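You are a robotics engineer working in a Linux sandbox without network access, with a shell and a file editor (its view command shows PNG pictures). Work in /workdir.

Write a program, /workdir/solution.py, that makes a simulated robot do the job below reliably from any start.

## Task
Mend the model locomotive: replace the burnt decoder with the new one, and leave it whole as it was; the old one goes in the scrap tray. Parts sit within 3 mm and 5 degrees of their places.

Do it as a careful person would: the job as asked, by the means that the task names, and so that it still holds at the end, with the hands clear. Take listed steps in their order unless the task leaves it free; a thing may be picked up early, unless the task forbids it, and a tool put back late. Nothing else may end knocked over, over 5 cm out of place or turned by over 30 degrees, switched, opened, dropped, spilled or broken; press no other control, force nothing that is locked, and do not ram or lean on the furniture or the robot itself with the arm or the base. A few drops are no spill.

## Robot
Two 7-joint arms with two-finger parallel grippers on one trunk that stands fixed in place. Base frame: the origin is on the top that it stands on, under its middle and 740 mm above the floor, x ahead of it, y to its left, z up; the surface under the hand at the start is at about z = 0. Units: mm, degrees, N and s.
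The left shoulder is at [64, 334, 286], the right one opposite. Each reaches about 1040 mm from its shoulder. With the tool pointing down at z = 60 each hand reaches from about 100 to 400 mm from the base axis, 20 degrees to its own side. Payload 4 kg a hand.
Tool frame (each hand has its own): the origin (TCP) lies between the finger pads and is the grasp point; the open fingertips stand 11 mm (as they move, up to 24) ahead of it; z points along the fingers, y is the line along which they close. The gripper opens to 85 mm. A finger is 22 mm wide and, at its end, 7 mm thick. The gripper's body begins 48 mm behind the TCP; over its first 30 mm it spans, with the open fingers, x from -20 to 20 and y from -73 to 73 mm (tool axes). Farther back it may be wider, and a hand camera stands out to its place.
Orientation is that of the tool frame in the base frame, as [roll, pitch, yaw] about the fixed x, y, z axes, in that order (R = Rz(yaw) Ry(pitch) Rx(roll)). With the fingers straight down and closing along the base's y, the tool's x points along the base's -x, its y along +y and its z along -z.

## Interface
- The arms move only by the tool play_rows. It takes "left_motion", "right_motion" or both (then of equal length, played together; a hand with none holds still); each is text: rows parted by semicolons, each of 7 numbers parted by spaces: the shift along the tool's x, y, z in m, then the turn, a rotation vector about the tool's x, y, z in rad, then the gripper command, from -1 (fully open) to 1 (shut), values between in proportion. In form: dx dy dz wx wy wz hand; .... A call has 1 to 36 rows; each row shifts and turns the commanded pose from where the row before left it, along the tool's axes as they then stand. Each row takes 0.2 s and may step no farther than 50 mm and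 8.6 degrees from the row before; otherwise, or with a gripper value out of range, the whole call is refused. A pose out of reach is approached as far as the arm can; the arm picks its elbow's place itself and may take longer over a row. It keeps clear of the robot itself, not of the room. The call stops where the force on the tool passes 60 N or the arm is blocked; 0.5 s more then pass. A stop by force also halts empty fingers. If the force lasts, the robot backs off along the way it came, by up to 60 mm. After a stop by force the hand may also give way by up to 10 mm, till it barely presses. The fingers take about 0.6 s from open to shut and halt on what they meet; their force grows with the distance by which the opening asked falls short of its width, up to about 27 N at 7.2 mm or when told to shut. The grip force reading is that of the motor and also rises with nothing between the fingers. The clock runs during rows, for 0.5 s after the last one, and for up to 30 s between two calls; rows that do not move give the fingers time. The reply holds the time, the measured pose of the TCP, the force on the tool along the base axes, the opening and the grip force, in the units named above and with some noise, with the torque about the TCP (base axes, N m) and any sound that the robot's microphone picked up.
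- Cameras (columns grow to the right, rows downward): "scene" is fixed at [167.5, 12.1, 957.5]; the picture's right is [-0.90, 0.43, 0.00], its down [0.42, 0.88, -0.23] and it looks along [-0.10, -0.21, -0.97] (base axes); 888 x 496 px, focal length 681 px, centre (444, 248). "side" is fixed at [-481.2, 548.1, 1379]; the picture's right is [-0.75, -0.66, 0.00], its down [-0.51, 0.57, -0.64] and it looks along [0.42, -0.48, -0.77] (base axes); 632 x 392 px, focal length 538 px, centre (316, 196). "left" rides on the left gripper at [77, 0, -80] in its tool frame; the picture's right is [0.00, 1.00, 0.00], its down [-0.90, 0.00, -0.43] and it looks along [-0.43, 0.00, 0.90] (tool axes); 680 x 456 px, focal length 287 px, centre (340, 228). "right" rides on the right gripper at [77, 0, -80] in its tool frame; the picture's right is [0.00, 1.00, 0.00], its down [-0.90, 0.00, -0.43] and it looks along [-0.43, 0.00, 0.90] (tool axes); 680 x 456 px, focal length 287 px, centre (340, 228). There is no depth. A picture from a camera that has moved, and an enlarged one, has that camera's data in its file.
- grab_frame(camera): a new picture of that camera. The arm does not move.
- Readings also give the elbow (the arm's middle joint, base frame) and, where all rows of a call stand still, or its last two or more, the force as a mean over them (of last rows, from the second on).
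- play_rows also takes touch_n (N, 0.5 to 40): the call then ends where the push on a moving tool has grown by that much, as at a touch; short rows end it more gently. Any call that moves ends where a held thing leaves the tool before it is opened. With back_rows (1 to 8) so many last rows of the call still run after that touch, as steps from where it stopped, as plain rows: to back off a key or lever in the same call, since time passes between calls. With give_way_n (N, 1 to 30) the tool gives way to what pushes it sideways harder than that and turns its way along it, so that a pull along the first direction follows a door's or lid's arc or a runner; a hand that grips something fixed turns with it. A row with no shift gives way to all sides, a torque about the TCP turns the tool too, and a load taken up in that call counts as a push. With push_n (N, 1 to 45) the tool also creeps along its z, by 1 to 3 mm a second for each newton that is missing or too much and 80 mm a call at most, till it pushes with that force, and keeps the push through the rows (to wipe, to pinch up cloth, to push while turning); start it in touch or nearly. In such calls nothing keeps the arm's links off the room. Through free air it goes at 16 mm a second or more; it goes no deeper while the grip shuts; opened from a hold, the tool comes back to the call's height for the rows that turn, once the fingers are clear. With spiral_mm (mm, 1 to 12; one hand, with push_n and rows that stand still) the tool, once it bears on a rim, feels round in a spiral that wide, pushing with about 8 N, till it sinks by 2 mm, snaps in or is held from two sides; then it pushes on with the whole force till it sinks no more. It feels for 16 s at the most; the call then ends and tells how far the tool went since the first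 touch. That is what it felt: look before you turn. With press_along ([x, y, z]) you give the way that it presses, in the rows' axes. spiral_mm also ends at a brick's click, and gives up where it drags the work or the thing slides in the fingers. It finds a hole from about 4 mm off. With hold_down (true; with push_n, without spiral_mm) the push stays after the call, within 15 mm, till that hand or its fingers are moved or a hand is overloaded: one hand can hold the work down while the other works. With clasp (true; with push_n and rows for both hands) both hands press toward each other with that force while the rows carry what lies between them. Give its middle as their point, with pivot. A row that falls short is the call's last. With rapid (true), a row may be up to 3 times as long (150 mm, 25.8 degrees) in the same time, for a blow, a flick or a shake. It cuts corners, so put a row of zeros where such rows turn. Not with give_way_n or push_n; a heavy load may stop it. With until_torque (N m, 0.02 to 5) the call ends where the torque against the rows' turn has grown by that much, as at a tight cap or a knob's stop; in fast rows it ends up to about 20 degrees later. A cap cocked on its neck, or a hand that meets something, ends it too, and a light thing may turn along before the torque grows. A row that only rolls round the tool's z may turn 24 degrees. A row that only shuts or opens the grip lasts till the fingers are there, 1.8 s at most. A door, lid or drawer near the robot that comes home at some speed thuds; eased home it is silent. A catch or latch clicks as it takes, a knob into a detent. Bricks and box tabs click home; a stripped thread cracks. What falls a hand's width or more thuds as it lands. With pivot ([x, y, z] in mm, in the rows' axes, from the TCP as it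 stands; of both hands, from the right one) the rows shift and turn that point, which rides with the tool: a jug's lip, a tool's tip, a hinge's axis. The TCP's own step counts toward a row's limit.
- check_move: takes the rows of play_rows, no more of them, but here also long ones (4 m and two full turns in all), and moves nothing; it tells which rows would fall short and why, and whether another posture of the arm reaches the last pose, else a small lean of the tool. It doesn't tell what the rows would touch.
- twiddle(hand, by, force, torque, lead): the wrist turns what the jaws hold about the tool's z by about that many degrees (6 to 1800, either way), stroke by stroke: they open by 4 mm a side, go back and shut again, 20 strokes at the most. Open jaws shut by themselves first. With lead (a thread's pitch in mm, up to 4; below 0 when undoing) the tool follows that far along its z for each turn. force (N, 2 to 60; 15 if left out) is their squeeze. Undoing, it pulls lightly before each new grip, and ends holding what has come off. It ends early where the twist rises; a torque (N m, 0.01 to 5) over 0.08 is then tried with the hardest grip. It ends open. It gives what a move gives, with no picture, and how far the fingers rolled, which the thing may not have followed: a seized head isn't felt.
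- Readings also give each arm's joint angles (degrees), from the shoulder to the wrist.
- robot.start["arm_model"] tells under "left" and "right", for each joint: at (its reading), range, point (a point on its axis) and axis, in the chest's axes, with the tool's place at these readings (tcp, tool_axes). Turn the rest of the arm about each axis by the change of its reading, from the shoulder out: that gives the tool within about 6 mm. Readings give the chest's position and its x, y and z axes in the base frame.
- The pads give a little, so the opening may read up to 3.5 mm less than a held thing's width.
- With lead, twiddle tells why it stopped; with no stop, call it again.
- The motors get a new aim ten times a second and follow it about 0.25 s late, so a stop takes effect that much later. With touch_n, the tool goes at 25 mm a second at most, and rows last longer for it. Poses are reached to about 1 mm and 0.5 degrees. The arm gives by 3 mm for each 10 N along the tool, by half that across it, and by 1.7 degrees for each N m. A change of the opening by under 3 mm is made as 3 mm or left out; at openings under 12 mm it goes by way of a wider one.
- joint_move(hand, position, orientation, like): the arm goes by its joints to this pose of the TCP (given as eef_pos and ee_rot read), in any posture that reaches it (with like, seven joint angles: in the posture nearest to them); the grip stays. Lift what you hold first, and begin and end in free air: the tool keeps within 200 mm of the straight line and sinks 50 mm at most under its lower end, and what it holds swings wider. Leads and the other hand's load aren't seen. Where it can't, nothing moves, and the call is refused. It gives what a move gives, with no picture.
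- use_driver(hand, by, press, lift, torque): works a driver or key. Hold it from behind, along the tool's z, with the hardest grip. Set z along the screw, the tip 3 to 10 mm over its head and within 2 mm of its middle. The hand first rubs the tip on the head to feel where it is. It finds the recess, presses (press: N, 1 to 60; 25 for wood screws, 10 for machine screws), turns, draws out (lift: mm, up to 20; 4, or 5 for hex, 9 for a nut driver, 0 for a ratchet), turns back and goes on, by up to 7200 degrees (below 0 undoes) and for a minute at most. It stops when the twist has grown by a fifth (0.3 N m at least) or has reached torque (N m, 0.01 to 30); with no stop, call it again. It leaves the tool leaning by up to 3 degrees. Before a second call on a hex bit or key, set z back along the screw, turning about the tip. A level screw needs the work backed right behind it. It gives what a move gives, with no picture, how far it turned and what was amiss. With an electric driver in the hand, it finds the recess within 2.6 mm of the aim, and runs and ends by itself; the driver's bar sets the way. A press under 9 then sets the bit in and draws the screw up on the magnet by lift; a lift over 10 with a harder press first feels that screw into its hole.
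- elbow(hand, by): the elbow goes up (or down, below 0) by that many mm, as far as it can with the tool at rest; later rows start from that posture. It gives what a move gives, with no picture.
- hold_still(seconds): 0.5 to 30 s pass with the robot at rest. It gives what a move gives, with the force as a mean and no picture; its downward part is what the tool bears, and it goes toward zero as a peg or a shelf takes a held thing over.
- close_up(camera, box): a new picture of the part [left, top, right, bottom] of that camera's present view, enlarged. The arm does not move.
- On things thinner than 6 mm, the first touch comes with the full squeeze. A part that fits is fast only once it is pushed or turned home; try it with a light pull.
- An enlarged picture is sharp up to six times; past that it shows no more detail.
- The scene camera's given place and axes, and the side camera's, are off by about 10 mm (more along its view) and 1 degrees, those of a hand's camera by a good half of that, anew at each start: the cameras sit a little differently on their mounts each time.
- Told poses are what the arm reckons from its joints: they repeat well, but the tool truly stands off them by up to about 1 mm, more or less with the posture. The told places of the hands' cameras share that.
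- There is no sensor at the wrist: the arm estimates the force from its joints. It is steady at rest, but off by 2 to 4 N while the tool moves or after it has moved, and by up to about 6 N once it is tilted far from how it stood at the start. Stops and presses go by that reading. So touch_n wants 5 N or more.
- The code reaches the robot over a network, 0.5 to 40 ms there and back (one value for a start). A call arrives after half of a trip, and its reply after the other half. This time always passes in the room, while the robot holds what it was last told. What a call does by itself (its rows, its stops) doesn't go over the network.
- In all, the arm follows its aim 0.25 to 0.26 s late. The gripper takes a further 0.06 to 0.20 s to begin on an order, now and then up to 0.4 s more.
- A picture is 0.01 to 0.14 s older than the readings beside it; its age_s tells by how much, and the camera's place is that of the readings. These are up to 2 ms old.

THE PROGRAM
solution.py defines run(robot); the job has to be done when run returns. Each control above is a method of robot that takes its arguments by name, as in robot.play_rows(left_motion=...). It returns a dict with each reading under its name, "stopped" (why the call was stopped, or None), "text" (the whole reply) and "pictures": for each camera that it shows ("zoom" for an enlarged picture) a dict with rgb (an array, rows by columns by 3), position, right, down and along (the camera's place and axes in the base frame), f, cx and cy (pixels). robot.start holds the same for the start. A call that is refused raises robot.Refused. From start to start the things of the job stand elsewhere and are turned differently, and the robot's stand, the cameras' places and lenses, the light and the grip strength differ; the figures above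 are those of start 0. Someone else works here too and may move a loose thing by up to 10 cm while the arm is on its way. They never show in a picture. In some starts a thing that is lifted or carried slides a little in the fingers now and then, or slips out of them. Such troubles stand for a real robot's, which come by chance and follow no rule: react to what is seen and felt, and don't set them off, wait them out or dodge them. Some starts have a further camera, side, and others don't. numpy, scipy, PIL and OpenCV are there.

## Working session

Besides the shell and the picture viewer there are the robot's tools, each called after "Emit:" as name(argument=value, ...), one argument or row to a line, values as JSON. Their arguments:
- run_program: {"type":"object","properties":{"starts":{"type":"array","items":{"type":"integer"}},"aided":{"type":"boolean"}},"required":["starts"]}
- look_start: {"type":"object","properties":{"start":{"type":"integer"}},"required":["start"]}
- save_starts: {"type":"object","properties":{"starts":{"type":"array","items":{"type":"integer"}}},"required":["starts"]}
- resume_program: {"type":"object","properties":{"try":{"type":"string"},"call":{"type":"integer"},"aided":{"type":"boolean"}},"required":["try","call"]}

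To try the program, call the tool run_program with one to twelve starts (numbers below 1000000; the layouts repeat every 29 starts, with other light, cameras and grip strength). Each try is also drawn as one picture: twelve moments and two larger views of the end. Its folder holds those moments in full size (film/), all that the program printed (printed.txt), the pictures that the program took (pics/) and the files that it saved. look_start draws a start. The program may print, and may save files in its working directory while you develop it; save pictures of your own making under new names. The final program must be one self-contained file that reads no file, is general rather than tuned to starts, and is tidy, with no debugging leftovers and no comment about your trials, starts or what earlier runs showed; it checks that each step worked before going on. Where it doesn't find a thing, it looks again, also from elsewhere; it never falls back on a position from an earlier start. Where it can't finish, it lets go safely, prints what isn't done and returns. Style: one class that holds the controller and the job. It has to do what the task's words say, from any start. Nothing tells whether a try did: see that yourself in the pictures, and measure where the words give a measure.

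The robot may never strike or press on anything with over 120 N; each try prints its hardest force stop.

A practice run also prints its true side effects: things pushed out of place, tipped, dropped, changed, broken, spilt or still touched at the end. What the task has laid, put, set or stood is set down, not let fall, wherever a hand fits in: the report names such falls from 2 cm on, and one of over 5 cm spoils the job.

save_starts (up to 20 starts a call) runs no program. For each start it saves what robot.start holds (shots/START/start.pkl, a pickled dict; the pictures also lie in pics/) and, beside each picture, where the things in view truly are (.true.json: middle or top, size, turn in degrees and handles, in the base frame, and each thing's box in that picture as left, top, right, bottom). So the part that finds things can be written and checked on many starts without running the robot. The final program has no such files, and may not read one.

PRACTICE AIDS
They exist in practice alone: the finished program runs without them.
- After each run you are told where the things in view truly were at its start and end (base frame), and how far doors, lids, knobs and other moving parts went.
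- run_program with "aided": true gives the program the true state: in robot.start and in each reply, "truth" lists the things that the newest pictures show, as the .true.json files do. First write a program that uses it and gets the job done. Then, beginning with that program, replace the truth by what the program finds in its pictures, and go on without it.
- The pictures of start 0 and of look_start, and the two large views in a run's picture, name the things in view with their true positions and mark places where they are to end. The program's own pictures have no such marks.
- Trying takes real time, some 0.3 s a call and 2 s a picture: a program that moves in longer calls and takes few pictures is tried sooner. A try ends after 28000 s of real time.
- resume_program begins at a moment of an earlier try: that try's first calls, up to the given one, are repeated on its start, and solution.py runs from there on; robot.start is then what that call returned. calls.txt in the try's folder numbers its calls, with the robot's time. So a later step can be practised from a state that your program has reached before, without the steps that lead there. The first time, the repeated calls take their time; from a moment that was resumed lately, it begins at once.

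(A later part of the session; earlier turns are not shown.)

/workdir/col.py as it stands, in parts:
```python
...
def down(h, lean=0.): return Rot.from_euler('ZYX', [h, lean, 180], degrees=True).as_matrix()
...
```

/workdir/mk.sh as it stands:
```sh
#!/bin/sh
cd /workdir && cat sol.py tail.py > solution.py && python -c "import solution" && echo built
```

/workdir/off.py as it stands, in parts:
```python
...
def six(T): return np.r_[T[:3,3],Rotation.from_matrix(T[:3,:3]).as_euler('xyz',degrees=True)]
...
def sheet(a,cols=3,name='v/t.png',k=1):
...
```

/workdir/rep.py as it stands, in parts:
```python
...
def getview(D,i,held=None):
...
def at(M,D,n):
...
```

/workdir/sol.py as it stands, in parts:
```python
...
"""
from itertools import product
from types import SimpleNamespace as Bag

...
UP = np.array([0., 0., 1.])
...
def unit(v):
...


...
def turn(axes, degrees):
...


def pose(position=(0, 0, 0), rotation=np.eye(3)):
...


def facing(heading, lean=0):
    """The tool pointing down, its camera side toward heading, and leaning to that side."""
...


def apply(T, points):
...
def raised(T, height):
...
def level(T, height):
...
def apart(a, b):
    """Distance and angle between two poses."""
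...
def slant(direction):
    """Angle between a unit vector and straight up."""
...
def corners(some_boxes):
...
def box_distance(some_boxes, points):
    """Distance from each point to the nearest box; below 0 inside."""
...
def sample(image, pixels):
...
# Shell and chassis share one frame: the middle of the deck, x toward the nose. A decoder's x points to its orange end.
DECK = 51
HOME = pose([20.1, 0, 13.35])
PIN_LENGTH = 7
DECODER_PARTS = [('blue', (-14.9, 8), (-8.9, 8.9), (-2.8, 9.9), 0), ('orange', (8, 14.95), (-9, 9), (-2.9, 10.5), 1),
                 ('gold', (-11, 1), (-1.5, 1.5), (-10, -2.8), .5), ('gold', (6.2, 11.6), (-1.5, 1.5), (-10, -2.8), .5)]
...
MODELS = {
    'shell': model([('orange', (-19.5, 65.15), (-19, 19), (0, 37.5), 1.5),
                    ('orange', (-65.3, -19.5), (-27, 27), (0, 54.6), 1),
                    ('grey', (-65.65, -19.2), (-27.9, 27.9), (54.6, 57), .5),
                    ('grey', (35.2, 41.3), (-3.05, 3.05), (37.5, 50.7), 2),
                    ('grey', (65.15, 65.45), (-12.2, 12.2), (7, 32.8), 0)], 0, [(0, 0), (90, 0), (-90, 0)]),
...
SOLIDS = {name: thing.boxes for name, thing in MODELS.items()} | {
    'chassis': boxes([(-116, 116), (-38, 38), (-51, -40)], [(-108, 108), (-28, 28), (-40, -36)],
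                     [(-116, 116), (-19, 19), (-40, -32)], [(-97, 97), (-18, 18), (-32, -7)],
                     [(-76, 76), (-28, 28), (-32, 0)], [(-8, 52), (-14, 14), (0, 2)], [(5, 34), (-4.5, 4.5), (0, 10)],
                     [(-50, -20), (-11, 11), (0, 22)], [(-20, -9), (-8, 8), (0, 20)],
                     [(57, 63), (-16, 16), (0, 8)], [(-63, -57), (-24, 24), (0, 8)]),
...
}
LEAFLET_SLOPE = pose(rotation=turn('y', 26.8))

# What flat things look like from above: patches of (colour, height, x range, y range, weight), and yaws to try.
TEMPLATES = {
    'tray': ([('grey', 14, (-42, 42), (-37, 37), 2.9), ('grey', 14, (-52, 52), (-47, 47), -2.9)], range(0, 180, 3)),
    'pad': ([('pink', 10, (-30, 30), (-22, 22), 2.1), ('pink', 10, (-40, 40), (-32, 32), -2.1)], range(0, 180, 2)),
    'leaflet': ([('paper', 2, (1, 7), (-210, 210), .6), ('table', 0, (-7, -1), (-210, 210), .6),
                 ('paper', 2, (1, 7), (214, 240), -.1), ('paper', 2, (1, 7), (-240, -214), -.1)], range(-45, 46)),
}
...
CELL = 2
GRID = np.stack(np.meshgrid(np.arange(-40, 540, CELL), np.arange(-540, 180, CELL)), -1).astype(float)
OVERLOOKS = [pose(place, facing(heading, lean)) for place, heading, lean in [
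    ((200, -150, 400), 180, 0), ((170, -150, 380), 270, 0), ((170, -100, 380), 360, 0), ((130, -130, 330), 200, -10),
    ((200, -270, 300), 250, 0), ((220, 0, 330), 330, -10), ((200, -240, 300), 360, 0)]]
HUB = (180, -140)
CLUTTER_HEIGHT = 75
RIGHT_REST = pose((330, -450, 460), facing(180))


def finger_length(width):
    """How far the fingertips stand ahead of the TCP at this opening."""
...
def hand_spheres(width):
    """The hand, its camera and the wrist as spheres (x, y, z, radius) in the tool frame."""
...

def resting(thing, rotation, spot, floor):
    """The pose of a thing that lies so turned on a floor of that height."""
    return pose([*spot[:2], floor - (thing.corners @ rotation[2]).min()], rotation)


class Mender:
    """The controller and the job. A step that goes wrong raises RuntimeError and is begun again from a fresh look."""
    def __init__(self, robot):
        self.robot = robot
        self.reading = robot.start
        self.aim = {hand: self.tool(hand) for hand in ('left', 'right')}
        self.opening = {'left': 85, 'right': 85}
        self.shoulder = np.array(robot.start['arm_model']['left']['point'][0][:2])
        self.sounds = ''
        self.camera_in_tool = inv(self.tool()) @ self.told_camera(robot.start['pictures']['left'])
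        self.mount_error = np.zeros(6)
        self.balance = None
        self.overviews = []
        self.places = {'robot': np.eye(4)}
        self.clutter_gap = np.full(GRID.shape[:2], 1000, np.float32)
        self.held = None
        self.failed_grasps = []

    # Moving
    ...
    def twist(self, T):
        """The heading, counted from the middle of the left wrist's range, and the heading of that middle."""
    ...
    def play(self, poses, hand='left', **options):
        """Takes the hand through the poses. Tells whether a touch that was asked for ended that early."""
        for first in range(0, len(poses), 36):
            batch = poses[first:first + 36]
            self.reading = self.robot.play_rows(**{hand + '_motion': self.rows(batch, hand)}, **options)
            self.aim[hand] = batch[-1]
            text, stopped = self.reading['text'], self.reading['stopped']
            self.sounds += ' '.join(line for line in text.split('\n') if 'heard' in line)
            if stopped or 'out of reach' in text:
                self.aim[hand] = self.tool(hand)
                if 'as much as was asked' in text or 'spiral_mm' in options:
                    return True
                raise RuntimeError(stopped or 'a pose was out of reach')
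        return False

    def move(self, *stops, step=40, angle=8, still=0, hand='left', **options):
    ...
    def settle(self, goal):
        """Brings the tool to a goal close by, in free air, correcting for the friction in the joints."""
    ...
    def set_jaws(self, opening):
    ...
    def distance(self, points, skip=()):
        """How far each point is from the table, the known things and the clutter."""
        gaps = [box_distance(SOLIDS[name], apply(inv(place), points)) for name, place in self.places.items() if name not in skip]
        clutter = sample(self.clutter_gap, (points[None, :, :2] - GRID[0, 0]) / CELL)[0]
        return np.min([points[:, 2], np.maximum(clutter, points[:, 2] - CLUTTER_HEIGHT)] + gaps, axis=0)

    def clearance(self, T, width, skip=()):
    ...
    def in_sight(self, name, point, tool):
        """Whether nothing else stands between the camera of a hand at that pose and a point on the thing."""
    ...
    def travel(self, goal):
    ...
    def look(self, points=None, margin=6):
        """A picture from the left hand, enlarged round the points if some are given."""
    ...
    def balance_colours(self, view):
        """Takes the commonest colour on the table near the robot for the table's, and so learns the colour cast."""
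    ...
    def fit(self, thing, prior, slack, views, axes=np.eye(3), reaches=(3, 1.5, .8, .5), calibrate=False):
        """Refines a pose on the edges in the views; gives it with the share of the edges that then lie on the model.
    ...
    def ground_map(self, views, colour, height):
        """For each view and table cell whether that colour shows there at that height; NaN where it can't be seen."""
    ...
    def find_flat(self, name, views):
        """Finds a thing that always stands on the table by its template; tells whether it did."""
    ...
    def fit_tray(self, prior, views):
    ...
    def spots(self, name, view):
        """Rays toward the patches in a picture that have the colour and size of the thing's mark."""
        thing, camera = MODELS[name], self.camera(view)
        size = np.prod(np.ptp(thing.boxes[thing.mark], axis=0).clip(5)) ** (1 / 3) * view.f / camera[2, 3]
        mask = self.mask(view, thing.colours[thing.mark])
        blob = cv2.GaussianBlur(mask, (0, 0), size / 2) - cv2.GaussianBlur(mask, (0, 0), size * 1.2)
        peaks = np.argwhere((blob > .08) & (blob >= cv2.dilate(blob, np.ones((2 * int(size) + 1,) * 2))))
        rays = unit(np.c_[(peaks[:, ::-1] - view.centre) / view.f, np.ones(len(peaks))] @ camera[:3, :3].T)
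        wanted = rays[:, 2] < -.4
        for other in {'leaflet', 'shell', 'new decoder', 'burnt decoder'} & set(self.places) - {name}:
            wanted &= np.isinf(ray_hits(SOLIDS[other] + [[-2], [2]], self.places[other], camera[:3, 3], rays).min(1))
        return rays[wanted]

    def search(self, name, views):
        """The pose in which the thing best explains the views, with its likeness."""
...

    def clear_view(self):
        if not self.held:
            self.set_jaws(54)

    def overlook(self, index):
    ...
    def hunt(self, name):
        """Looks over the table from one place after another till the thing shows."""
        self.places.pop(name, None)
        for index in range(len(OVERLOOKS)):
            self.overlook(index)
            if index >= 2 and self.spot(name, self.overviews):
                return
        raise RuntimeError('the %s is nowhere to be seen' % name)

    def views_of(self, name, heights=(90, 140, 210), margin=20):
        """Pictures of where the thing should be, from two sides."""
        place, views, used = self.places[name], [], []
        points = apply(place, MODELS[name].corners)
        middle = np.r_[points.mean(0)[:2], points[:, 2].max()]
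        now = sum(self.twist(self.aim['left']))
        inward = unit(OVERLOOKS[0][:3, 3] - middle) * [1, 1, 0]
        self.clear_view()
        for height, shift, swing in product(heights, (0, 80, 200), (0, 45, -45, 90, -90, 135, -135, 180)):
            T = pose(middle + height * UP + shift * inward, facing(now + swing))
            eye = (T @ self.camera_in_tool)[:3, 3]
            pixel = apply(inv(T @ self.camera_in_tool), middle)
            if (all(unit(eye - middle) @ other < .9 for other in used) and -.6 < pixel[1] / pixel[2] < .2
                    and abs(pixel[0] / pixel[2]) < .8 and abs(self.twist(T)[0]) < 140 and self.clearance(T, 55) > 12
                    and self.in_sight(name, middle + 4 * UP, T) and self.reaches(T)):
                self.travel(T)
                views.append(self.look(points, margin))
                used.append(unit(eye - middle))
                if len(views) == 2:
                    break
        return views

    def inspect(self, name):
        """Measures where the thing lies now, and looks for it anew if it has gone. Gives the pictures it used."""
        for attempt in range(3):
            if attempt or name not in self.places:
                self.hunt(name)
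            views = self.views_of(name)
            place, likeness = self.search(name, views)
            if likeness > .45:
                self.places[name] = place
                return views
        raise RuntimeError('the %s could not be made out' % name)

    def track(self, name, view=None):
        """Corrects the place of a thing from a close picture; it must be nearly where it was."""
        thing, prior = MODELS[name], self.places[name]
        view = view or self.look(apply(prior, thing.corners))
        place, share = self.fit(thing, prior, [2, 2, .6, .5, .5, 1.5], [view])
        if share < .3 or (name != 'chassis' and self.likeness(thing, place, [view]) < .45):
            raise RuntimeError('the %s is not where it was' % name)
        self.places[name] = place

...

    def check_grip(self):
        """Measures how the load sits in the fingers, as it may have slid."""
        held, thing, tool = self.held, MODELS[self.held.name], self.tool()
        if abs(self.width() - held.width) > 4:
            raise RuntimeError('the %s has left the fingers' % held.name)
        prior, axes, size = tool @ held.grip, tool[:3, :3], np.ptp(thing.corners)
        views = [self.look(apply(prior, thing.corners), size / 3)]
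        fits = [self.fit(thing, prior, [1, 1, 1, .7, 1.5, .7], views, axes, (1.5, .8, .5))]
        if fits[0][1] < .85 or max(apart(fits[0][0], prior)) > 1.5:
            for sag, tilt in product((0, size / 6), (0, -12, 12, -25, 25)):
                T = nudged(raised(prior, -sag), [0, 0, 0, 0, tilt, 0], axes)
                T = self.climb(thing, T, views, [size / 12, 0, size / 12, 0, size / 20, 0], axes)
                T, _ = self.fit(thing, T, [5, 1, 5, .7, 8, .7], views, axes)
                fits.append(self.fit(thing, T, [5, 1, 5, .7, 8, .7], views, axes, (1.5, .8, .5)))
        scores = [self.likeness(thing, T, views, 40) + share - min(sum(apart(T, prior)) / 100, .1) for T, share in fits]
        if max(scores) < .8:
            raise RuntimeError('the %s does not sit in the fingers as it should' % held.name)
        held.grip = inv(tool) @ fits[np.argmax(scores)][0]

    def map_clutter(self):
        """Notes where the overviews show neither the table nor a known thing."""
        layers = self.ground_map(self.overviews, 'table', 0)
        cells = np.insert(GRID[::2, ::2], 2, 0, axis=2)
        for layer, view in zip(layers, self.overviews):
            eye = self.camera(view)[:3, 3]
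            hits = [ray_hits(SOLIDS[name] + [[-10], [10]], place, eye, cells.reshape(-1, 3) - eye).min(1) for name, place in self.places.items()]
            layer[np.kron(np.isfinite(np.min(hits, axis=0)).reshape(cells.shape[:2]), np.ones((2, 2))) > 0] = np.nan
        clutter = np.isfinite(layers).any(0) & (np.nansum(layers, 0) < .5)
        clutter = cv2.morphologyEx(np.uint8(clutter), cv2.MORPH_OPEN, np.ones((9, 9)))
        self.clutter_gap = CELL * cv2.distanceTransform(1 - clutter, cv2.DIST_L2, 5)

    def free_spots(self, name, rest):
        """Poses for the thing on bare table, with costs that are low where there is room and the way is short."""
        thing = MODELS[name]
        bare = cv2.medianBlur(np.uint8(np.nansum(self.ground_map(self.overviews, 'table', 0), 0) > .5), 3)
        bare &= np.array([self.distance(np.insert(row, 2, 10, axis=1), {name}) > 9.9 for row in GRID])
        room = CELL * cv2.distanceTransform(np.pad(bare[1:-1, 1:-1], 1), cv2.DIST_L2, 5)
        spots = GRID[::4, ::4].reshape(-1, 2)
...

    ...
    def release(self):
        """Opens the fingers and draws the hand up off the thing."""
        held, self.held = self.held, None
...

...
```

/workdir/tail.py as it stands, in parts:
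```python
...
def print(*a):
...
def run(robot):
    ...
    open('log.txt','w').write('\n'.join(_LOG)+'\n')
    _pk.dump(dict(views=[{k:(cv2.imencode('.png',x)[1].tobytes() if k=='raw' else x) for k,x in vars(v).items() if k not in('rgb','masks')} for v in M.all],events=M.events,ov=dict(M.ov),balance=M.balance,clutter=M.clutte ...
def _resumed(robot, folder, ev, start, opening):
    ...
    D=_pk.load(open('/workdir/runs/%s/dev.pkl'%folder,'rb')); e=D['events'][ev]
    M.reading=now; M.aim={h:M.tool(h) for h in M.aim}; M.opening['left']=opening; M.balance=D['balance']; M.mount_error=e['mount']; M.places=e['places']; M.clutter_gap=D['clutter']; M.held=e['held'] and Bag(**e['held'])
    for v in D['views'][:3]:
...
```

```bash
cd /workdir && cp sol.py sol_b.py && grep -h -B1 -A2 'pop' runs/020_start13/log.txt | cut -c1-140 | head -8; grep -h 'sank and\|since the first touch' runs/*/log.txt | cut -c60-420 | sort | uniq | head -4
python - <<'E'
s=open('/workdir/sol.py').read()
def rep(a,b,n=1):
    global s
    assert s.count(a)==n,(s.count(a),a)
    s=s.replace(a,b)

rep("""DECK = 51
HOME = pose([20.1, 0, 13.35])
PIN_LENGTH = 7
""","""DECK = 51
SOCKET = pose([20.1, 0, 13.35])
HOMES = {'shell': pose([-.5, 0, 0]), 'new decoder': SOCKET, 'burnt decoder': SOCKET}
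""")
rep("""LEAFLET_SLOPE = pose(rotation=turn('y', 26.8))
""","""LEAFLET_SLOPE = pose(rotation=turn('y', 26.8))

# Where the fingers may take a thing: (spot, how far the tips reach past it, heading, width, cost).
DECODER_HOLDS = [((0, 0, 3.5), 5, 0, 18, 0), ((0, 0, 3.5), 5, 90, 30, 2)]
HOLDS = {'new decoder': DECODER_HOLDS, 'burnt decoder': DECODER_HOLDS,
         'shell': [((3, 0, 19), 13, 0, 38, 0), ((50, 0, 22), 10, 0, 38, 12),
                   ((-42, 0, 42), 10, 0, 55, 10), ((-42.4, 0, 51.5), 7, 90, 46, 12)]}
""")
rep('''def resting(thing, rotation, spot, floor):''','''@cache
def fitting_grasps(name):
    """All ways in which the hand fits round the thing. A grasp's grip is the pose of the thing in the tool frame."""
    grasps = []
    for (spot, depth, heading, width, cost), flip, lean in product(HOLDS[name], (0, 180), range(-180, 180, 10)):
        rotation, spheres = facing(heading + flip, lean), hand_spheres(width + 4)
        tool = pose(spot - rotation[:, 2] * (finger_length(width) - depth), rotation)
        if np.min(box_distance(SOLIDS[name], apply(tool, spheres[:, :3])) - spheres[:, 3]) > .8:
            grasps.append(Bag(grip=inv(tool), spot=spot, width=width, cost=cost, central=cost < 5))
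    return grasps


def tilt_in_hand(grasp):
    return slant(-grasp.grip[:3, 2])


def resting(thing, rotation, spot, floor):''')
rep("from itertools import product\n","from functools import cache\nfrom itertools import product\n")
rep("        self.failed_grasps = []\n","        self.mishaps = []\n")
rep('''            if stopped or 'out of reach' in text:
                self.aim[hand] = self.tool(hand)
                if 'as much as was asked' in text or 'spiral_mm' in options:
                    return True
                raise RuntimeError(stopped or 'a pose was out of reach')
''','''            distance, angle = apart(self.tool(hand), batch[-1])
            held_up = 'out of reach' in text or (not options and (distance > 6 or angle > 2.5))
            if stopped or held_up or 'spiral_mm' in options:
                self.aim[hand] = self.tool(hand)
                if 'as much as was asked' in text or 'spiral_mm' in options:
                    return True
                if 'left the tool' not in text:
                    self.mishaps.append(poses[-1])
                raise RuntimeError(stopped or 'the arm fell short of its aim')
''')
rep("""        for other in {'leaflet', 'shell', 'new decoder', 'burnt decoder'} & set(self.places) - {name}:
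""","""        lookalikes = {'leaflet'} if name in ('shell', 'chassis') else {'leaflet', *HOMES} - {name}
        for other in lookalikes & set(self.places):
""")
rep("""        self.places.pop(name, None)
        for index in range(len(OVERLOOKS)):""","""        for index in range(len(OVERLOOKS)):""")
rep("and abs(self.twist(T)[0]) < 140 and","and self.strain(T) < .6 and")
a=s.index("    def inspect(self, name):"); b=s.index("    def track(self, name, view=None):")
s=s[:a]+'''    def inspect(self, name):
        """Measures where the thing lies now, and looks for it anew if it has gone. Gives the pictures it used."""
        lost = name not in self.places
        for _ in range(5):
            if lost:
                self.hunt(name)
            views, expected = self.views_of(name), self.places[name]
            place, likeness = self.search(name, views)
            lost = likeness < .45
            if not lost:
                self.places[name] = place
                if apart(place, expected)[0] < 20:
                    return views
        raise RuntimeError('the %s could not be made out' % name)

'''+s[b:]
a=s.index("    def track(self, name, view=None):"); b=s.index("    def check_grip(self):")
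s=s[:a]+'''    def track(self, name):
        """Corrects the place of a thing from a close picture; it must be nearly where it was."""
        thing, prior = MODELS[name], self.places[name]
        views = [self.look(apply(prior, thing.corners))]
        place, share = self.fit(thing, prior, [2, 2, .6, .5, .5, 1.5], views)
        if share < .3 or self.likeness(thing, place, views) < .45:
            raise RuntimeError('the %s is not where it was' % name)
        self.places[name] = place

    def track_chassis(self, views):
        """Measures the chassis by its circuit board. It rolls on the rails, so it may have gone some way along them."""
        for again in (False, True):
            views = self.inspect('chassis') if again else views
            prior = level(self.places['chassis'], DECK)
            place, share = self.fit(MODELS['chassis'], prior, [3, 2, .5, .3, .3, 1], views, prior[:3, :3], (5, 3, 1.5, .8, .5))
            if share > .35:
                self.places['chassis'] = place
                return
        raise RuntimeError('the circuit board does not show clearly')

'''+s[b:]
a=s.index("    def free_spots(self, name, rest):")
s=s[:a]+'''    def table_places(self, name):
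        """Poses for the thing on bare table, with costs that are low where it stands upright, with room and close by."""
        thing = MODELS[name]
        bare = cv2.medianBlur(np.uint8(np.nansum(self.ground_map(self.overviews, 'table', 0), 0) > .5), 3)
        bare &= np.array([self.distance(np.insert(row, 2, 10, axis=1), {name}) > 9.9 for row in GRID])
        room = CELL * cv2.distanceTransform(np.pad(bare[1:-1, 1:-1], 1), cv2.DIST_L2, 5)
        spots = GRID[::4, ::4].reshape(-1, 2)
        patches = spots // 64 @ [100, 1]
        choices = []
        for rest, yaw in product([rest for rest in thing.rests if slant(rest[:, 2]) < 100 and rest[2, 0] == 0], range(0, 360, 15)):
            rotation = turn('z', yaw) @ rest
            outline = spots[:, None] + (thing.points[::len(thing.points) // 80] @ rotation.T)[:, :2]
            gap = sample(room, (outline - GRID[0, 0]) / CELL).min(1)
            cost = (norm(spots - HUB, axis=1) + norm(spots - self.shoulder, axis=1)) / 20 - gap.clip(max=25) + slant(rest[:, 2]) / 12
            if name != 'new decoder' and 'new decoder' in self.places:
                cost += (80 - norm(outline - self.places['new decoder'][:2, 3], axis=2).min(1)).clip(0) / 3
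            order = np.array([i for i in np.argsort(cost) if gap[i] >= 5], int)
            choices += [(cost[i], resting(thing, rotation, spots[i], 0)) for i in order[np.unique(patches[order], return_index=True)[1]]]
        return choices

    def tray_places(self):
        """Poses for the burnt decoder in the tray, with costs that are low in the middle."""
        thing, tray = MODELS['burnt decoder'], self.places['tray']
        return [(np.hypot(x, y) / 3, resting(thing, tray[:3, :3] @ turn('z', yaw) @ rest, apply(tray, [x, y, 0]), 4))
                for rest, yaw, x, y in product(thing.rests, range(0, 360, 30), (0, -12, 12), (0, -9, 9))]

    # Planning

    def home(self, name):
        return self.places['chassis'] @ HOMES[name]

    def pressing(self, grasp):
        """The pose of the hand when it has pressed home a thing that it holds so."""
        return self.home(grasp.name) @ inv(grasp.grip)

    def suits(self, tool, grasp, spare=RELEASE, margin=1.2):
        """Whether the hand fits in at that pose, both shut on the thing and opened by so much to spare."""
        return (slant(-tool[:3, 2]) < 52 and abs(self.twist(tool)[0]) < 166 - margin
                and all(self.clearance(tool, grasp.width + gap, {grasp.name}) > margin for gap in (0, spare)))

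    def serves(self, grasp, tilt=21, margin=1.2):
        """Whether the thing can be pressed home as it is held."""
        return grasp.central and tilt_in_hand(grasp) < tilt and self.suits(self.pressing(grasp), grasp, margin=margin)

    def strain(self, tool):
        """A cost for poses of the hand that lean, lie near the end of the wrist's range or near one that went wrong."""
        return (slant(-tool[:3, 2]) ** 2 / 300 + max(0, abs(self.twist(tool)[0]) - 135) / 8
                + sum(max(0, 20 - np.dot(apart(tool, T), [.5, .125])) for T in self.mishaps))

    def grasps(self, name, place, direct):
        """The ways to take the thing at that place, the easiest first; direct ones also serve to press it home."""
        found = []
        for way in fitting_grasps(name):
            tool = place @ inv(way.grip)
            if abs(tool[2, 1]) > .45 or slant(-tool[:3, 2]) > 52 or (direct and tilt_in_hand(way) > 21):
                continue
            for lift, spare in product((0, 2, 4), (12, RELEASE)):
                T = raised(tool, lift)
                grasp = Bag(name=name, grip=inv(T) @ place, width=way.width, spare=spare, central=way.central)
                if (self.suits(T, grasp, spare) and self.in_sight(name, apply(place, way.spot), T)
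                        and (not direct or self.serves(grasp))):
                    # Seen square on, a face tells little about the tilt.
                    square_on = abs(unit((inv(grasp.grip) @ self.camera_in_tool)[:3, 3])).max() > .96
                    grasp.cost = (way.cost + self.strain(T) + 10 * abs(T[2, 1]) + lift - spare / 3 + 2 * square_on
                                  + max(0, 5 - self.clearance(T, way.width + spare, {name}))
                                  + (1.5 * self.strain(self.pressing(grasp)) if direct else tilt_in_hand(grasp) / 5))
                    found.append(grasp)
                    break
        return sorted(found, key=lambda grasp: grasp.cost)

    def best_place(self, grasp, choices, via=()):
        """The cheapest of the choices (cost, place) where a thing that is held so can be set down, or None.

        A thing that is still needed must lie so that it can be taken for pressing home, unless it is held upside down.
        """
        tools = [(cost, place @ inv(grasp.grip)) for cost, place in choices]
        tools = [(cost, tool) for cost, tool in tools if slant(-tool[:3, 2]) < 52]
        tools.sort(key=lambda choice: choice[0] + self.strain(choice[1]) + apart(choice[1], self.aim['left'])[1] / 40)
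        needed = grasp.name != 'burnt decoder' and tilt_in_hand(grasp) < 90
        tried = []
        for _, tool in tools:
            if len(tried) < 12 and self.suits(tool, grasp) and all(sum(apart(tool, T)) > 40 for T in tried):
                place = tool @ grasp.grip
                again = [place @ inv(way.grip) for way in self.grasps(grasp.name, place, True)[:1]] if needed else []
                if again or not needed:
                    if self.reaches(*via, tool, *again):
                        return place
                    tried.append(tool)
        return None

    def choose_grasp(self, name):
        """A grasp in which the thing can go to its goal, or else to a place from which it can be taken better."""
        place, scrap = self.places[name], name == 'burnt decoder'
        for grasp in [] if scrap else self.grasps(name, place, True)[:8]:
            if self.reaches(place @ inv(grasp.grip), self.pressing(grasp)):
                return grasp
        choices = self.tray_places() if scrap else self.table_places(name)
        for grasp in self.grasps(name, place, False)[:24]:
            tool = place @ inv(grasp.grip)
            if self.reaches(tool) and self.best_place(grasp, choices, [tool]) is not None:
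                return grasp
        raise RuntimeError('the %s lies so that the hand cannot take it' % name)

    # Handling

    def holding(self, name):
        return self.held is not None and self.held.name == name

    def seated(self, name, distance=3, angle=5):
        """Whether the thing was last seen that close to its home on the chassis."""
        return np.all(np.less(apart(self.places[name], self.home(name)), (distance, angle)))

    def in_tray(self):
        middle = apply(inv(self.places['tray']), self.places['burnt decoder'][:3, 3])
        return abs(middle[0]) < 36 and abs(middle[1]) < 31 and middle[2] < 24

    def pick(self, grasp):
        """Closes the fingers on the thing, looking once more just above it and with the fingers round it."""
        name = grasp.name
        self.set_jaws(grasp.width + grasp.spare)
        goal = self.places[name] @ inv(grasp.grip)
        away = unit(UP - goal[2, 1] * goal[:3, 1]) * (np.ptp(MODELS[name].corners[:, 2]) + 4)
        self.mishaps.append(goal)
        self.travel(pose(away) @ goal)
        self.track(name)
        self.settle(pose(away) @ self.places[name] @ inv(grasp.grip))
        if self.move(pose(-away) @ self.aim['left'], step=4, still=1, touch_n=7):
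            raise RuntimeError('the fingers met something beside the %s' % name)
        self.track(name)
        self.settle(self.places[name] @ inv(grasp.grip))
        self.set_jaws(0)
        if abs(self.width() - grasp.width) > 3:
            self.set_jaws(grasp.width + grasp.spare)
            raise RuntimeError('the fingers did not close on the %s' % name)
        self.mishaps.pop()
        grasp.grip, self.held = inv(self.tool()) @ self.places.pop(name), grasp

    def unplug(self):
        """Rocks a decoder loose and draws it out slowly, as a straight pull would lift the chassis off the rails."""
        start, pivot = self.aim['left'], self.home(self.held.name) @ pose([0, 0, -4.5])
        self.sounds = ''
        for angle in (-9, -12, 9):
            self.move(start, step=1, angle=1.5)
            self.move(pivot @ pose(rotation=turn('y', angle)) @ inv(pivot) @ start, angle=1.4)
            self.move(pose(8 * UP + pivot[:3, 0] * angle / 9) @ self.aim['left'], step=.7)
            if 'pop' in self.sounds:
                break

    def take(self, name):
        """Takes the thing and lifts it, easing it off the chassis if it sits there."""
        fast = self.seated(name, 5, 10)
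        self.pick(self.choose_grasp(name))
        if fast and name == 'shell':
            self.move(raised(self.aim['left'], 9), step=1.5)
        elif fast:
            self.unplug()
        over_chassis = (self.tool() @ self.held.grip)[2, 3] > DECK - 10
        self.move(raised(self.aim['left'], 55 if over_chassis and name == 'shell' else 30), step=10, still=2)
        self.check_grip()

    def release(self):
        """Stops pressing, opens the fingers and draws the hand up off the thing."""
        self.move(self.tool(), step=2)
        held, self.held, tool = self.held, None, self.tool()
        self.places[held.name] = tool @ held.grip
        self.set_jaws(held.width + RELEASE)
        self.move(pose(45 * unit(UP - tool[2, 1] * tool[:3, 1])) @ self.aim['left'], step=10)

    def carry(self, choices):
        """Takes the load to just above the best of the places, and gives that place."""
        for _ in range(3):
            place = self.best_place(self.held, choices)
            if place is None:
                raise RuntimeError('there is no room for the %s' % self.held.name)
            tool = place @ inv(self.held.grip)
            self.travel(raised(tool, 35))
            self.check_grip()
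            if max(apart(place @ inv(self.held.grip), tool)) < 4:
                break
        return place

    def set_down(self, place):
        """Lowers the load gently to its place and lets go."""
        tool = place @ inv(self.held.grip)
        self.settle(raised(tool, 30))
        if self.move(raised(tool, 3), step=4, touch_n=6) or self.move(raised(tool, -.7), step=1, still=1, touch_n=6):
            self.check_grip()
            if (self.tool() @ self.held.grip - place)[2, 3] > 5:
                self.mishaps.append(tool)
                raise RuntimeError('something is in the way of the %s' % self.held.name)
        self.release()

    def press_home(self, hover, force):
        """Lines the load up over its home on the chassis and presses it in, feeling for the way if it meets a rim."""
        name = self.held.name

        def goal(height):
            return raised(self.pressing(self.held), height)

        def height():
            return (self.tool() - goal(0))[2, 3]

        for _ in range(3):
            back = unit((goal(0) @ self.camera_in_tool - goal(0))[:3, 3] * [1, 1, 0]) * np.ptp(MODELS[name].corners) * -.55
            self.travel(pose(back) @ goal(60))
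            self.track_chassis([self.look(apply(self.places['chassis'], MODELS['chassis'].corners), 10)])
            for _ in range(3):
                self.check_grip()
                if max(apart(self.tool(), goal(hover + 18))) < 4:
                    break
                self.travel(goal(hover + 18))
            self.settle(goal(hover))
            self.sounds, start = '', self.aim['left']
            self.move(raised(start, -hover), step=1, touch_n=6)
            if 4 < height() < 10:
                self.move(self.aim['left'], still=3, push_n=force, spiral_mm=3, press_along=list(-self.aim['left'][2, :3]))
            if height() < 4:
                self.move(raised(self.aim['left'], -height() - force / 3), step=1, touch_n=force)
            if 'snap' in self.sounds:
                return
            self.move(start, step=2, angle=2, still=2)
        raise RuntimeError('the %s did not snap home' % name)

    # The job

    def park_right_arm(self):
        self.move(RIGHT_REST, hand='right')
        for _ in range(2):
            self.reading = self.robot.elbow(hand='right', by=150)

    def survey(self):
        """Finds the things, and calibrates the hand camera on the shell."""
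        for index in range(3):
            self.overlook(index)
        self.balance_colours(self.overviews[0])
        self.find_flat('leaflet', self.overviews)
        if not self.spot('shell', self.overviews):
            self.hunt('shell')
        place = self.places['shell'] = level(self.places['shell'], DECK)
        views = list(self.overviews)
        for spot, swing in (([45, 0, 135], 80), ([-45, 0, 135], -80), ([0, 0, 100], 0)):
            self.travel(place @ pose(spot, facing(swing)))
            views.append(self.look(apply(place, MODELS['shell'].corners), 18))
        for reaches in ((12, 8, 5, 3), (3, 1.5, .8, .5)):
            place, share = self.fit(MODELS['shell'], level(place, DECK), [10, 10, .3, .2, .2, 3], views, reaches=reaches, calibrate=True)
        if share < .5:
            raise RuntimeError('the shell does not show clearly enough to calibrate the camera')
        self.places.update({'shell': place, 'chassis': place, 'burnt decoder': place @ SOCKET})
        self.find_flat('leaflet', self.overviews)
        self.find_flat('pad', self.overviews)
        for name in ('tray', 'new decoder'):
            if not self.spot(name, self.overviews):
                self.hunt(name)
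        self.map_clutter()

    def remove_shell(self):
        if not self.holding('shell'):
            if self.mishaps or 'shell' not in self.places:
                self.inspect('shell')
            outline = apply(inv(self.places['chassis']) @ self.places['shell'], MODELS['shell'].points)
            if box_distance(SOLIDS['chassis'], outline).min() > 20:
                return
            self.take('shell')
        self.set_down(self.carry(self.table_places('shell')))

    def scrap_burnt_decoder(self):
        name = 'burnt decoder'
        if not self.holding(name):
            views = self.inspect(name)
            if self.in_tray():
                return
            if self.seated(name, 15, 12):
                self.track_chassis(views)
            if self.seated(name, 5, 10):
                self.places[name] = self.home(name)
            self.take(name)
        for _ in range(3):
            place, tray = self.carry(self.tray_places()), self.places['tray']
            if self.fit_tray(tray, [self.look()])[1] > .5:
                break
            if not self.find_flat('tray', self.views_of('tray', (140, 210), 150)):
                self.hunt('tray')
            if apart(tray, self.places['tray'])[0] < 8:
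                place = self.carry(self.tray_places())
                break
        self.set_down(place)
        self.inspect(name)
        if not self.in_tray():
            raise RuntimeError('the burnt decoder is not in the tray')

    def install(self, name, hover, force):
        """Presses the thing home on the chassis, first setting it down for a better grasp where that is needed."""
        for _ in range(4):
            if not self.holding(name):
                self.inspect(name)
                self.take(name)
            if self.serves(self.held, 32, -.5) and self.reaches(self.pressing(self.held)):
                break
            self.set_down(self.carry(self.table_places(name)))
        else:
            raise RuntimeError('the %s could not be turned the right way' % name)
        self.press_home(hover, force)
        self.release()
        for _ in range(2):
            views = self.inspect(name)
            if name != 'shell':
                self.track_chassis(views)
            if self.seated(name):
                return
        raise RuntimeError('the %s does not sit in its place' % name)

    def recover(self):
        """Gets the hand clear after a setback, and notes a load that it has lost."""
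        self.move(self.aim['left'], still=2)
        if self.held and abs(self.width() - self.held.width) > 4:
            lost, self.held = self.held, None
            self.set_jaws(lost.width + RELEASE)
        self.move(raised(self.aim['left'], np.clip(160 - self.aim['left'][2, 3], 0, 40 if self.held else 120)), step=10)

    def put_aside(self):
        self.set_down(self.carry(self.table_places(self.held.name)))

    def put_down_here(self):
        self.move(raised(self.aim['left'], 15 - self.aim['left'][2, 3]), step=4, touch_n=6)
        self.release()

    def attempt(self, action):
        """Tells whether the action worked."""
        try:
            action()
            return True
        except (RuntimeError, self.robot.Refused) as trouble:
            print('Setback:', trouble)
            return False

    def run(self):
        steps = [('parking the right arm', self.park_right_arm),
                 ('finding the things', self.survey),
                 ('taking the shell off', self.remove_shell),
                 ('putting the burnt decoder in the scrap tray', self.scrap_burnt_decoder),
                 ('plugging the new decoder in', lambda: self.install('new decoder', 10, 17)),
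                 ('putting the shell back on', lambda: self.install('shell', 12, 30))]
        setbacks = 0
        while steps and setbacks < 6:
            if self.attempt(steps[0][1]):
                print('Done:', steps.pop(0)[0])
                setbacks = 0
            else:
                self.attempt(self.recover)
                setbacks += 1
        for letting_go in (self.put_aside, self.put_down_here):
            if self.held:
                self.attempt(letting_go)
        if steps:
            print('Not done:', '; '.join(title for title, _ in steps))


def run(robot):
    Mender(robot).run()
'''
rep("CLUTTER_HEIGHT = 75\n","CLUTTER_HEIGHT = 75\nRELEASE = 7\n")
rep("    def clear_view(self):","    def clear_view(self):")
open('/workdir/sol.py','w').write(s)
E
./mk.sh
```

```text
 24   t51 p2 [178.5 -222.6 78.6] [179.9 0.1 -90.1] F[-0.6 -0.6 2.0] w54.2  
 25   t53 p1 [179.1 -223.2 79.2] [-179.9 0.0 -90.1] F[0.7 1.5 4.2] w38.1  heard: pop
 26   t55 p7 [178.2 -223.0 87.2] [-179.9 0.0 -90.1] F[-0.8 0.1 -0.4] w38.1  
 27   t57 p8 [178.9 -223.0 142.9] [-179.9 0.0 -90.1] F[-0.4 0.6 -0.7] w38.1  
--
 55   t95 p7 [179.2 -244.6 86.8] [-179.9 8.8 -90.1] F[1.2 0.5 2.4] w18.0  
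 56   t98 p12 [179.1 -245.4 94.3] [-179.9 8.9 -90.1] F[1.4 0.7 0.4] w18.0  heard: pop
 57   t99 p5 [178.7 -245.6 119.0] [179.9 9.0 -90.2] F[-1.3 0.4 0.0] w18.0  
 -0.4 1.2] w17.9  the left tool went since the first touch: [-0.1, 0.8, -6.0] | heard: snap | stopped in row 3 (left hand): it sank and bears again, or is held from two sides; the commanded pose is now the measured one
-0.3 1.6] w17.9  the left tool went since the first touch: [0.1, -0.5, -5.9] | heard: snap | stopped in row 3 (left hand): it sank and bears again, or is held from two sides; the commanded pose is now the measured one
-0.3 3.4] w17.9  the left tool went since the first touch: [-0.9, 0.8, -6.2] | heard: snap | stopped in row 3 (left hand): it sank and bears again, or is held from two sides; the commanded pose is now the measured one
-1.0 2.9] w17.9  the left tool went since the first touch: [0.1, 0.4, -6.0] | heard: snap | stopped in row 3 (left hand): it sank and bears again, or is held from two sides; the commanded pose is now the measured one
built
```

```bash
cd /workdir && for r in runs/017* runs/019* runs/020*; do [ -f $r/log.txt ] && { echo == $r; grep -h 'heard' $r/log.txt | sed 's/\[.*\] F/F/' | cut -c1-90; }; done
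python - <<'E'
s=open('/workdir/sol.py').read()
a="""            if self.seated(name):
                return
        raise RuntimeError('the %s does not sit in its place' % name)"""
b="""            if self.seated(name) and 'pop' not in self.sounds.split('snap')[-1]:
                return
        raise RuntimeError('the %s does not sit in its place' % name)"""
assert a in s; open('/workdir/sol.py','w').write(s.replace(a,b))
E
cat > t15.py <<'E'
# coverage: things moved at random by up to 100 mm
from rep import *
import sys,time
rng=np.random.default_rng(int(sys.argv[3]) if len(sys.argv)>3 else 0)
name=sys.argv[2]
M,D=run(sys.argv[1])
ev=[i for i,e in enumerate(D['events']) if e['name']=='new decoder' and e['what']=='search' and 'burnt decoder' in e['places']][0]
e,vs=at(M,D,ev); M.held=None; M.overviews=[getview(D,i) for i in range(3)]
M.robot.check_move=lambda **k:{'text':'every row is in reach'}
M.aim['left']=pose((180,-140,200),facing(270))
if name=='shell':
    M.places['new decoder']=M.home('new decoder')
base=M.places[name]; print(six(base).round(0))
n=0; res={}
while n<30:
    r=rng.uniform(30,100); a=rng.uniform(0,6.283)
    rest=turn('x',rng.choice([0,0,0,42,-42] if name!='shell' else [0]))
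    T=resting(MODELS[name],turn('z',six(base)[5]+rng.uniform(-30,30))@rest,base[:2,3]+r*np.array([np.cos(a),np.sin(a)]),0)
    pts=apply(T,MODELS[name].points); pts[:,2]=pts[:,2].clip(8)
    if M.distance(pts,{name}).min()<4 or pts[:,0].min()<-40: continue
    n+=1; M.places[name]=T; t=time.time()
    try:
        g=M.choose_grasp(name); k='direct' if M.serves(g) else 'regrasp w%d'%g.width
    except RuntimeError: k='NONE'
    res[k]=res.get(k,0)+1
    if k=='NONE' or time.time()-t>12: print(k,six(T).round(0),'gap',M.distance(pts,{name}).min().round(0),'%.0fs'%(time.time()-t))
print(sys.argv[1:],res)
E
nproc; for r in 10 13 14 7; do for n in shell 'new decoder'; do (OMP_NUM_THREADS=1 timeout 550 python t15.py 020_start$r "$n" > /tmp/cov_${r}_${n// /}.txt 2>&1 &) ; done; done; sleep 200; tail -n 20 /tmp/cov_*
```

```text
== runs/017_start8
 30   t56 p7 F[1.0 -0.6 -1.8] w38.0  heard: pop
 59   t95 p12 F[-2.3 -1.3 1.2] w17.9  heard: pop
201   t235 p19 F[0.8 1.8 8.5] w17.9 T18 heard: snap
247   t296 p28 F[-2.1 3.6 19.3] w38.0 T30 heard: snap
== runs/019_start0
 25   t52 p7 F[0.7 0.4 -2.9] w38.0  heard: pop
 55   t93 p12 F[1.3 1.4 -0.2] w17.9  heard: pop
102   t155 p3 F[1.3 -0.3 3.4] w17.9  the left tool went since the first touch: [-0.9, 0.8,
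156   t227 p12 F[-0.3 5.3 21.9] w38.0 T30 heard: snap
== runs/019_start13
 26   t54 p7 F[-0.8 0.1 -0.9] w38.1  heard: pop
 54   t94 p12 F[-0.8 1.1 0.5] w18.0  heard: pop
== runs/019_start16
 25   t53 p7 F[1.5 0.0 1.7] w38.1  heard: pop
 77   t99 p12 F[0.0 2.1 1.3] w18.0  heard: pop
== runs/019_start6
 26   t52 p7 F[1.0 1.2 -0.4] w38.1  heard: pop
 70   t96 p12 F[1.0 -0.2 1.9] w17.9  heard: pop
== runs/020_start10
 23   t50 p1 F[-1.1 -0.6 0.5] w38.1  heard: pop
 54   t100 p12 F[-2.3 -0.7 1.1] w18.1  heard: pop
102   t168 p3 F[-1.1 0.7 3.3] w18.1  the left tool went since the first touch: [0.2, 1.1, 
== runs/020_start13
 25   t53 p1 F[0.7 1.5 4.2] w38.1  heard: pop
 56   t98 p12 F[1.4 0.7 0.4] w18.0  heard: pop
== runs/020_start14
 24   t52 p7 F[0.0 -0.2 -2.3] w38.0  heard: pop
 53   t93 p12 F[1.9 0.5 -1.0] w17.9  heard: pop
137   t209 p3 F[-0.2 0.9 0.9] w17.9  the left tool went since the first touch: [-0.2, -0.6
== runs/020_start15
 27   t56 p7 F[0.6 -0.1 -1.9] w37.8  heard: pop
 59   t103 p5 F[0.7 -0.9 -1.1] w17.9  heard: pop
== runs/020_start16
 24   t52 p7 F[1.1 0.8 1.5] w38.1  heard: pop
 53   t96 p12 F[0.5 2.4 1.2] w18.0  heard: pop
== runs/020_start19
 24   t52 p7 F[-0.3 -0.4 -1.7] w38.0  heard: pop
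 52   t95 p12 F[-0.1 0.9 -1.1] w18.0  heard: pop
== runs/020_start7
 24   t51 p7 F[0.9 -0.8 -2.3] w38.0  heard: pop
 56   t90 p5 F[1.2 -0.5 -0.4] w18.0  heard: pop
108   t162 p3 F[0.1 -0.4 0.0] w18.0  the left tool went since the first touch: [0.8, 3.2, 
144   t212 p14 F[0.2 7.1 17.7] w38.0 T30 heard: snap
2
==> /tmp/cov_10_newdecoder.txt <==
[ 46. -76.  10.   0.   2. -97.]
NONE [ -6. -71.   8.  42.   0. -71.] gap 8.0 7s
regrasp w30 [  7. -96.   8. -42.   0. -70.] gap 8.0 13s
NONE [ 11. -76.   8.  42.   0. -83.] gap 8.0 7s
regrasp w30 [ -16.  -79.    8.   42.    0. -122.] gap 8.0 12s
['020_start10', 'new decoder'] {'direct': 21, 'regrasp w30': 7, 'NONE': 2}

==> /tmp/cov_10_shell.txt <==
[280.  -4.   0.   0.   0.  15.]
regrasp w55 [368.  15.   0.   0.   0.  28.] gap 8.0 15s
regrasp w46 [235.  20.   0.   0.   0. -14.] gap 8.0 14s
regrasp w55 [262. -38.   0.   0.   0.  24.] gap 8.0 14s
regrasp w46 [321. -19.   0.   0.   0.   7.] gap 8.0 14s
regrasp w55 [254. -31.   0.   0.   0.  40.] gap 5.0 13s
regrasp w46 [373. -23.   0.   0.   0. -14.] gap 8.0 17s
['020_start10', 'shell'] {'regrasp w55': 12, 'regrasp w46': 11, 'direct': 5, 'regrasp w38': 2}

==> /tmp/cov_13_newdecoder.txt <==
[ 254. -288.   10.   -4.    3.  113.]
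NONE [ 302. -262.    8.  -42.   -0.  122.] gap 6.0 9s
NONE [ 193. -356.    8.  -42.    0.   92.] gap 4.0 10s
['020_start13', 'new decoder'] {'direct': 22, 'regrasp w30': 6, 'NONE': 2}

==> /tmp/cov_13_shell.txt <==
[256. -37.   0.   0.   0. -75.]
regrasp w55 [ 247. -109.    0.    0.    0.  -73.] gap 6.0 13s
['020_start13', 'shell'] {'direct': 29, 'regrasp w55': 1}

==> /tmp/cov_14_newdecoder.txt <==
[  45. -237.   17.   -2.    1.  140.]
NONE [  64. -260.    8.  -42.    0.  112.] gap 5.0 8s
NONE [ 102. -238.    8.   42.    0.  168.] gap 8.0 7s
NONE [  -5. -261.    8.  -42.    0.  129.] gap 8.0 15s
NONE [ 111. -270.   10.    0.    0.  167.] gap 8.0 9s
NONE [ -16. -290.    8.  -42.    0.  111.] gap 8.0 24s
NONE [  94. -268.    8.  -42.    0.  112.] gap 7.0 7s
NONE [  94. -268.    8.   42.    0.  143.] gap 8.0 4s
NONE [  69. -171.    8.   42.    0.  141.] gap 7.0 6s
['020_start14', 'new decoder'] {'NONE': 8, 'direct': 19, 'regrasp w18': 1, 'regrasp w30': 2}

==> /tmp/cov_14_shell.txt <==
[144.  28.   5.   0.   0.   0.]
regrasp w55 [135. 102.   0.   0.   0. -27.] gap 8.0 15s
regrasp w55 [175.  72.   0.   0.   0.  -3.] gap 7.0 14s
regrasp w55 [154. 113.   0.   0.   0. -27.] gap 6.0 14s
regrasp w46 [163.  84.   0.   0.   0. -24.] gap 8.0 14s
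regrasp w55 [140.  98.   0.   0.   0. -15.] gap 8.0 15s
regrasp w55 [193.  -3.   0.   0.   0. -27.] gap 5.0 14s
['020_start14', 'shell'] {'regrasp w55': 8, 'direct': 21, 'regrasp w46': 1}

==> /tmp/cov_7_newdecoder.txt <==
[ 179.   22.    8.    2.    2. -152.]
NONE [ 215.   94.   10.    0.    0. -149.] gap 8.0 8s
NONE [ 235.   21.    8.   42.    0. -123.] gap 8.0 6s
NONE [ 161.   51.   10.    0.    0. -173.] gap 8.0 9s
NONE [ 159.   50.   10.    0.    0. -124.] gap 8.0 10s
NONE [ 193.  113.   10.    0.    0. -164.] gap 8.0 7s
NONE [ 228.   48.    8.  -42.    0. -142.] gap 8.0 10s
NONE [ 199.   70.    8.  -42.    0. -141.] gap 5.0 6s
NONE [ 140.    1.    8.  -42.    0. -124.] gap 6.0 6s
NONE [ 144.   22.    8.   42.    0. -137.] gap 6.0 6s
['020_start7', 'new decoder'] {'regrasp w30': 8, 'direct': 13, 'NONE': 9}

==> /tmp/cov_7_shell.txt <==
```

```bash
cd /workdir && python - <<'E'
s=open('/workdir/sol.py').read()
def rep(a,b,n=1):
    global s
    assert s.count(a)==n,(s.count(a),a)
    s=s.replace(a,b)
rep("CLUTTER_HEIGHT = 75\n","")
rep("        self.clutter_gap = np.full(GRID.shape[:2], 1000, np.float32)\n","        self.clutter = {}\n")
rep('''        clutter = sample(self.clutter_gap, (points[None, :, :2] - GRID[0, 0]) / CELL)[0]
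        return np.min([points[:, 2], np.maximum(clutter, points[:, 2] - CLUTTER_HEIGHT)] + gaps, axis=0)
''','''        cells = (points[None, :, :2] - GRID[0, 0]) / CELL
        gaps += [np.maximum(sample(gap, cells)[0], points[:, 2] - height) for height, gap in self.clutter.items()]
        return np.min([points[:, 2]] + gaps, axis=0)
''')
rep('''        """Notes where the overviews show neither the table nor a known thing."""''','''        """Notes where the overviews show neither the table nor a known thing; wide patches count as tall."""''')
rep('''        clutter = np.isfinite(layers).any(0) & (np.nansum(layers, 0) < .5)
        clutter = cv2.morphologyEx(np.uint8(clutter), cv2.MORPH_OPEN, np.ones((9, 9)))
        self.clutter_gap = CELL * cv2.distanceTransform(1 - clutter, cv2.DIST_L2, 5)
''','''        unknown = np.uint8(np.isfinite(layers).any(0) & (np.nansum(layers, 0) < .5))
        for width, height in ((18, 18), (38, 75)):
            patches = cv2.morphologyEx(unknown, cv2.MORPH_OPEN, np.ones((width // CELL,) * 2))
            self.clutter[height] = CELL * cv2.distanceTransform(1 - patches, cv2.DIST_L2, 5)
''')
rep('''        self.move(self.tool(), step=2)
        held, self.held, tool''','''        held, self.held, tool''')
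rep('''"""Stops pressing, opens the fingers and draws the hand up off the thing."""''','''"""Opens the fingers and draws the hand up off the thing."""''')
rep('''            if 'snap' in self.sounds:
                return
''','''            if 'snap' in self.sounds:
                self.move(raised(self.tool(), -2), step=2)
                return
''')
rep('''        choices = []
        for rest, yaw in product([rest''','''        remoteness = (norm(spots - HUB, axis=1) + norm(spots - self.shoulder, axis=1)) / 20
        if 'leaflet' in self.places:
            foot = apply(inv(self.places['leaflet']), np.insert(spots, 2, 0, axis=1))
            remoteness -= box_distance(SOLIDS['leaflet'], foot).clip(max=150) / 10
        choices = []
        for rest, yaw in product([rest''')
rep("cost = (norm(spots - HUB, axis=1) + norm(spots - self.shoulder, axis=1)) / 20 - gap","cost = remoteness - gap")
open('/workdir/sol.py','w').write(s)
t=open('/workdir/tail.py').read()
t=t.replace('clutter=M.clutter_gap','clutter=M.clutter').replace("M.clutter_gap=D['clutter']","M.clutter=D['clutter'] if isinstance(D['clutter'],dict) else {75:D['clutter']}").replace('>1100','>1700')
open('/workdir/tail.py','w').write(t)
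t=open('/workdir/rep.py').read()
t=t.replace("M.clutter_gap=D['clutter']","M.clutter=D['clutter'] if isinstance(D['clutter'],dict) else {75:D['clutter']}")
open('/workdir/rep.py','w').write(t)
E
cat > t16.py <<'E'
from rep import *
import sys
a=[]
for name in sys.argv[1:]:
    M,D=run(name); ev=[i for i,e in enumerate(D['events']) if e['what']=='track'][0]
    e,vs=at(M,D,ev); M.overviews=[getview(D,i) for i in range(3)]; M.clutter={}; M.map_clutter()
    im=np.full(GRID.shape[:2]+(3,),220,np.uint8); im[M.clutter[18]==0]=(150,150,0); im[M.clutter[75]==0]=0
    for n,p in M.places.items():
        for b in SOLIDS[n]:
            u=(apply(p,corners([b]))[:,:2]-GRID[0,0])/CELL; cv2.polylines(im,[cv2.convexHull(np.int32(u))],True,(0,0,255))
    ch=sorted(M.table_places('shell'),key=lambda c:c[0])
    for c,p in ch[:3]:
        u=(apply(p,MODELS['shell'].corners)[:,:2]-GRID[0,0])/CELL; cv2.polylines(im,[cv2.convexHull(np.int32(u))],True,(0,160,0))
    a.append(im[::-1,::-1].transpose(1,0,2).copy())
sheet(a,4)
E
./mk.sh; python t16.py 020_start10 020_start13 020_start14 020_start7 020_start15 020_start16 020_start19 019_start0
```

```text
built
```

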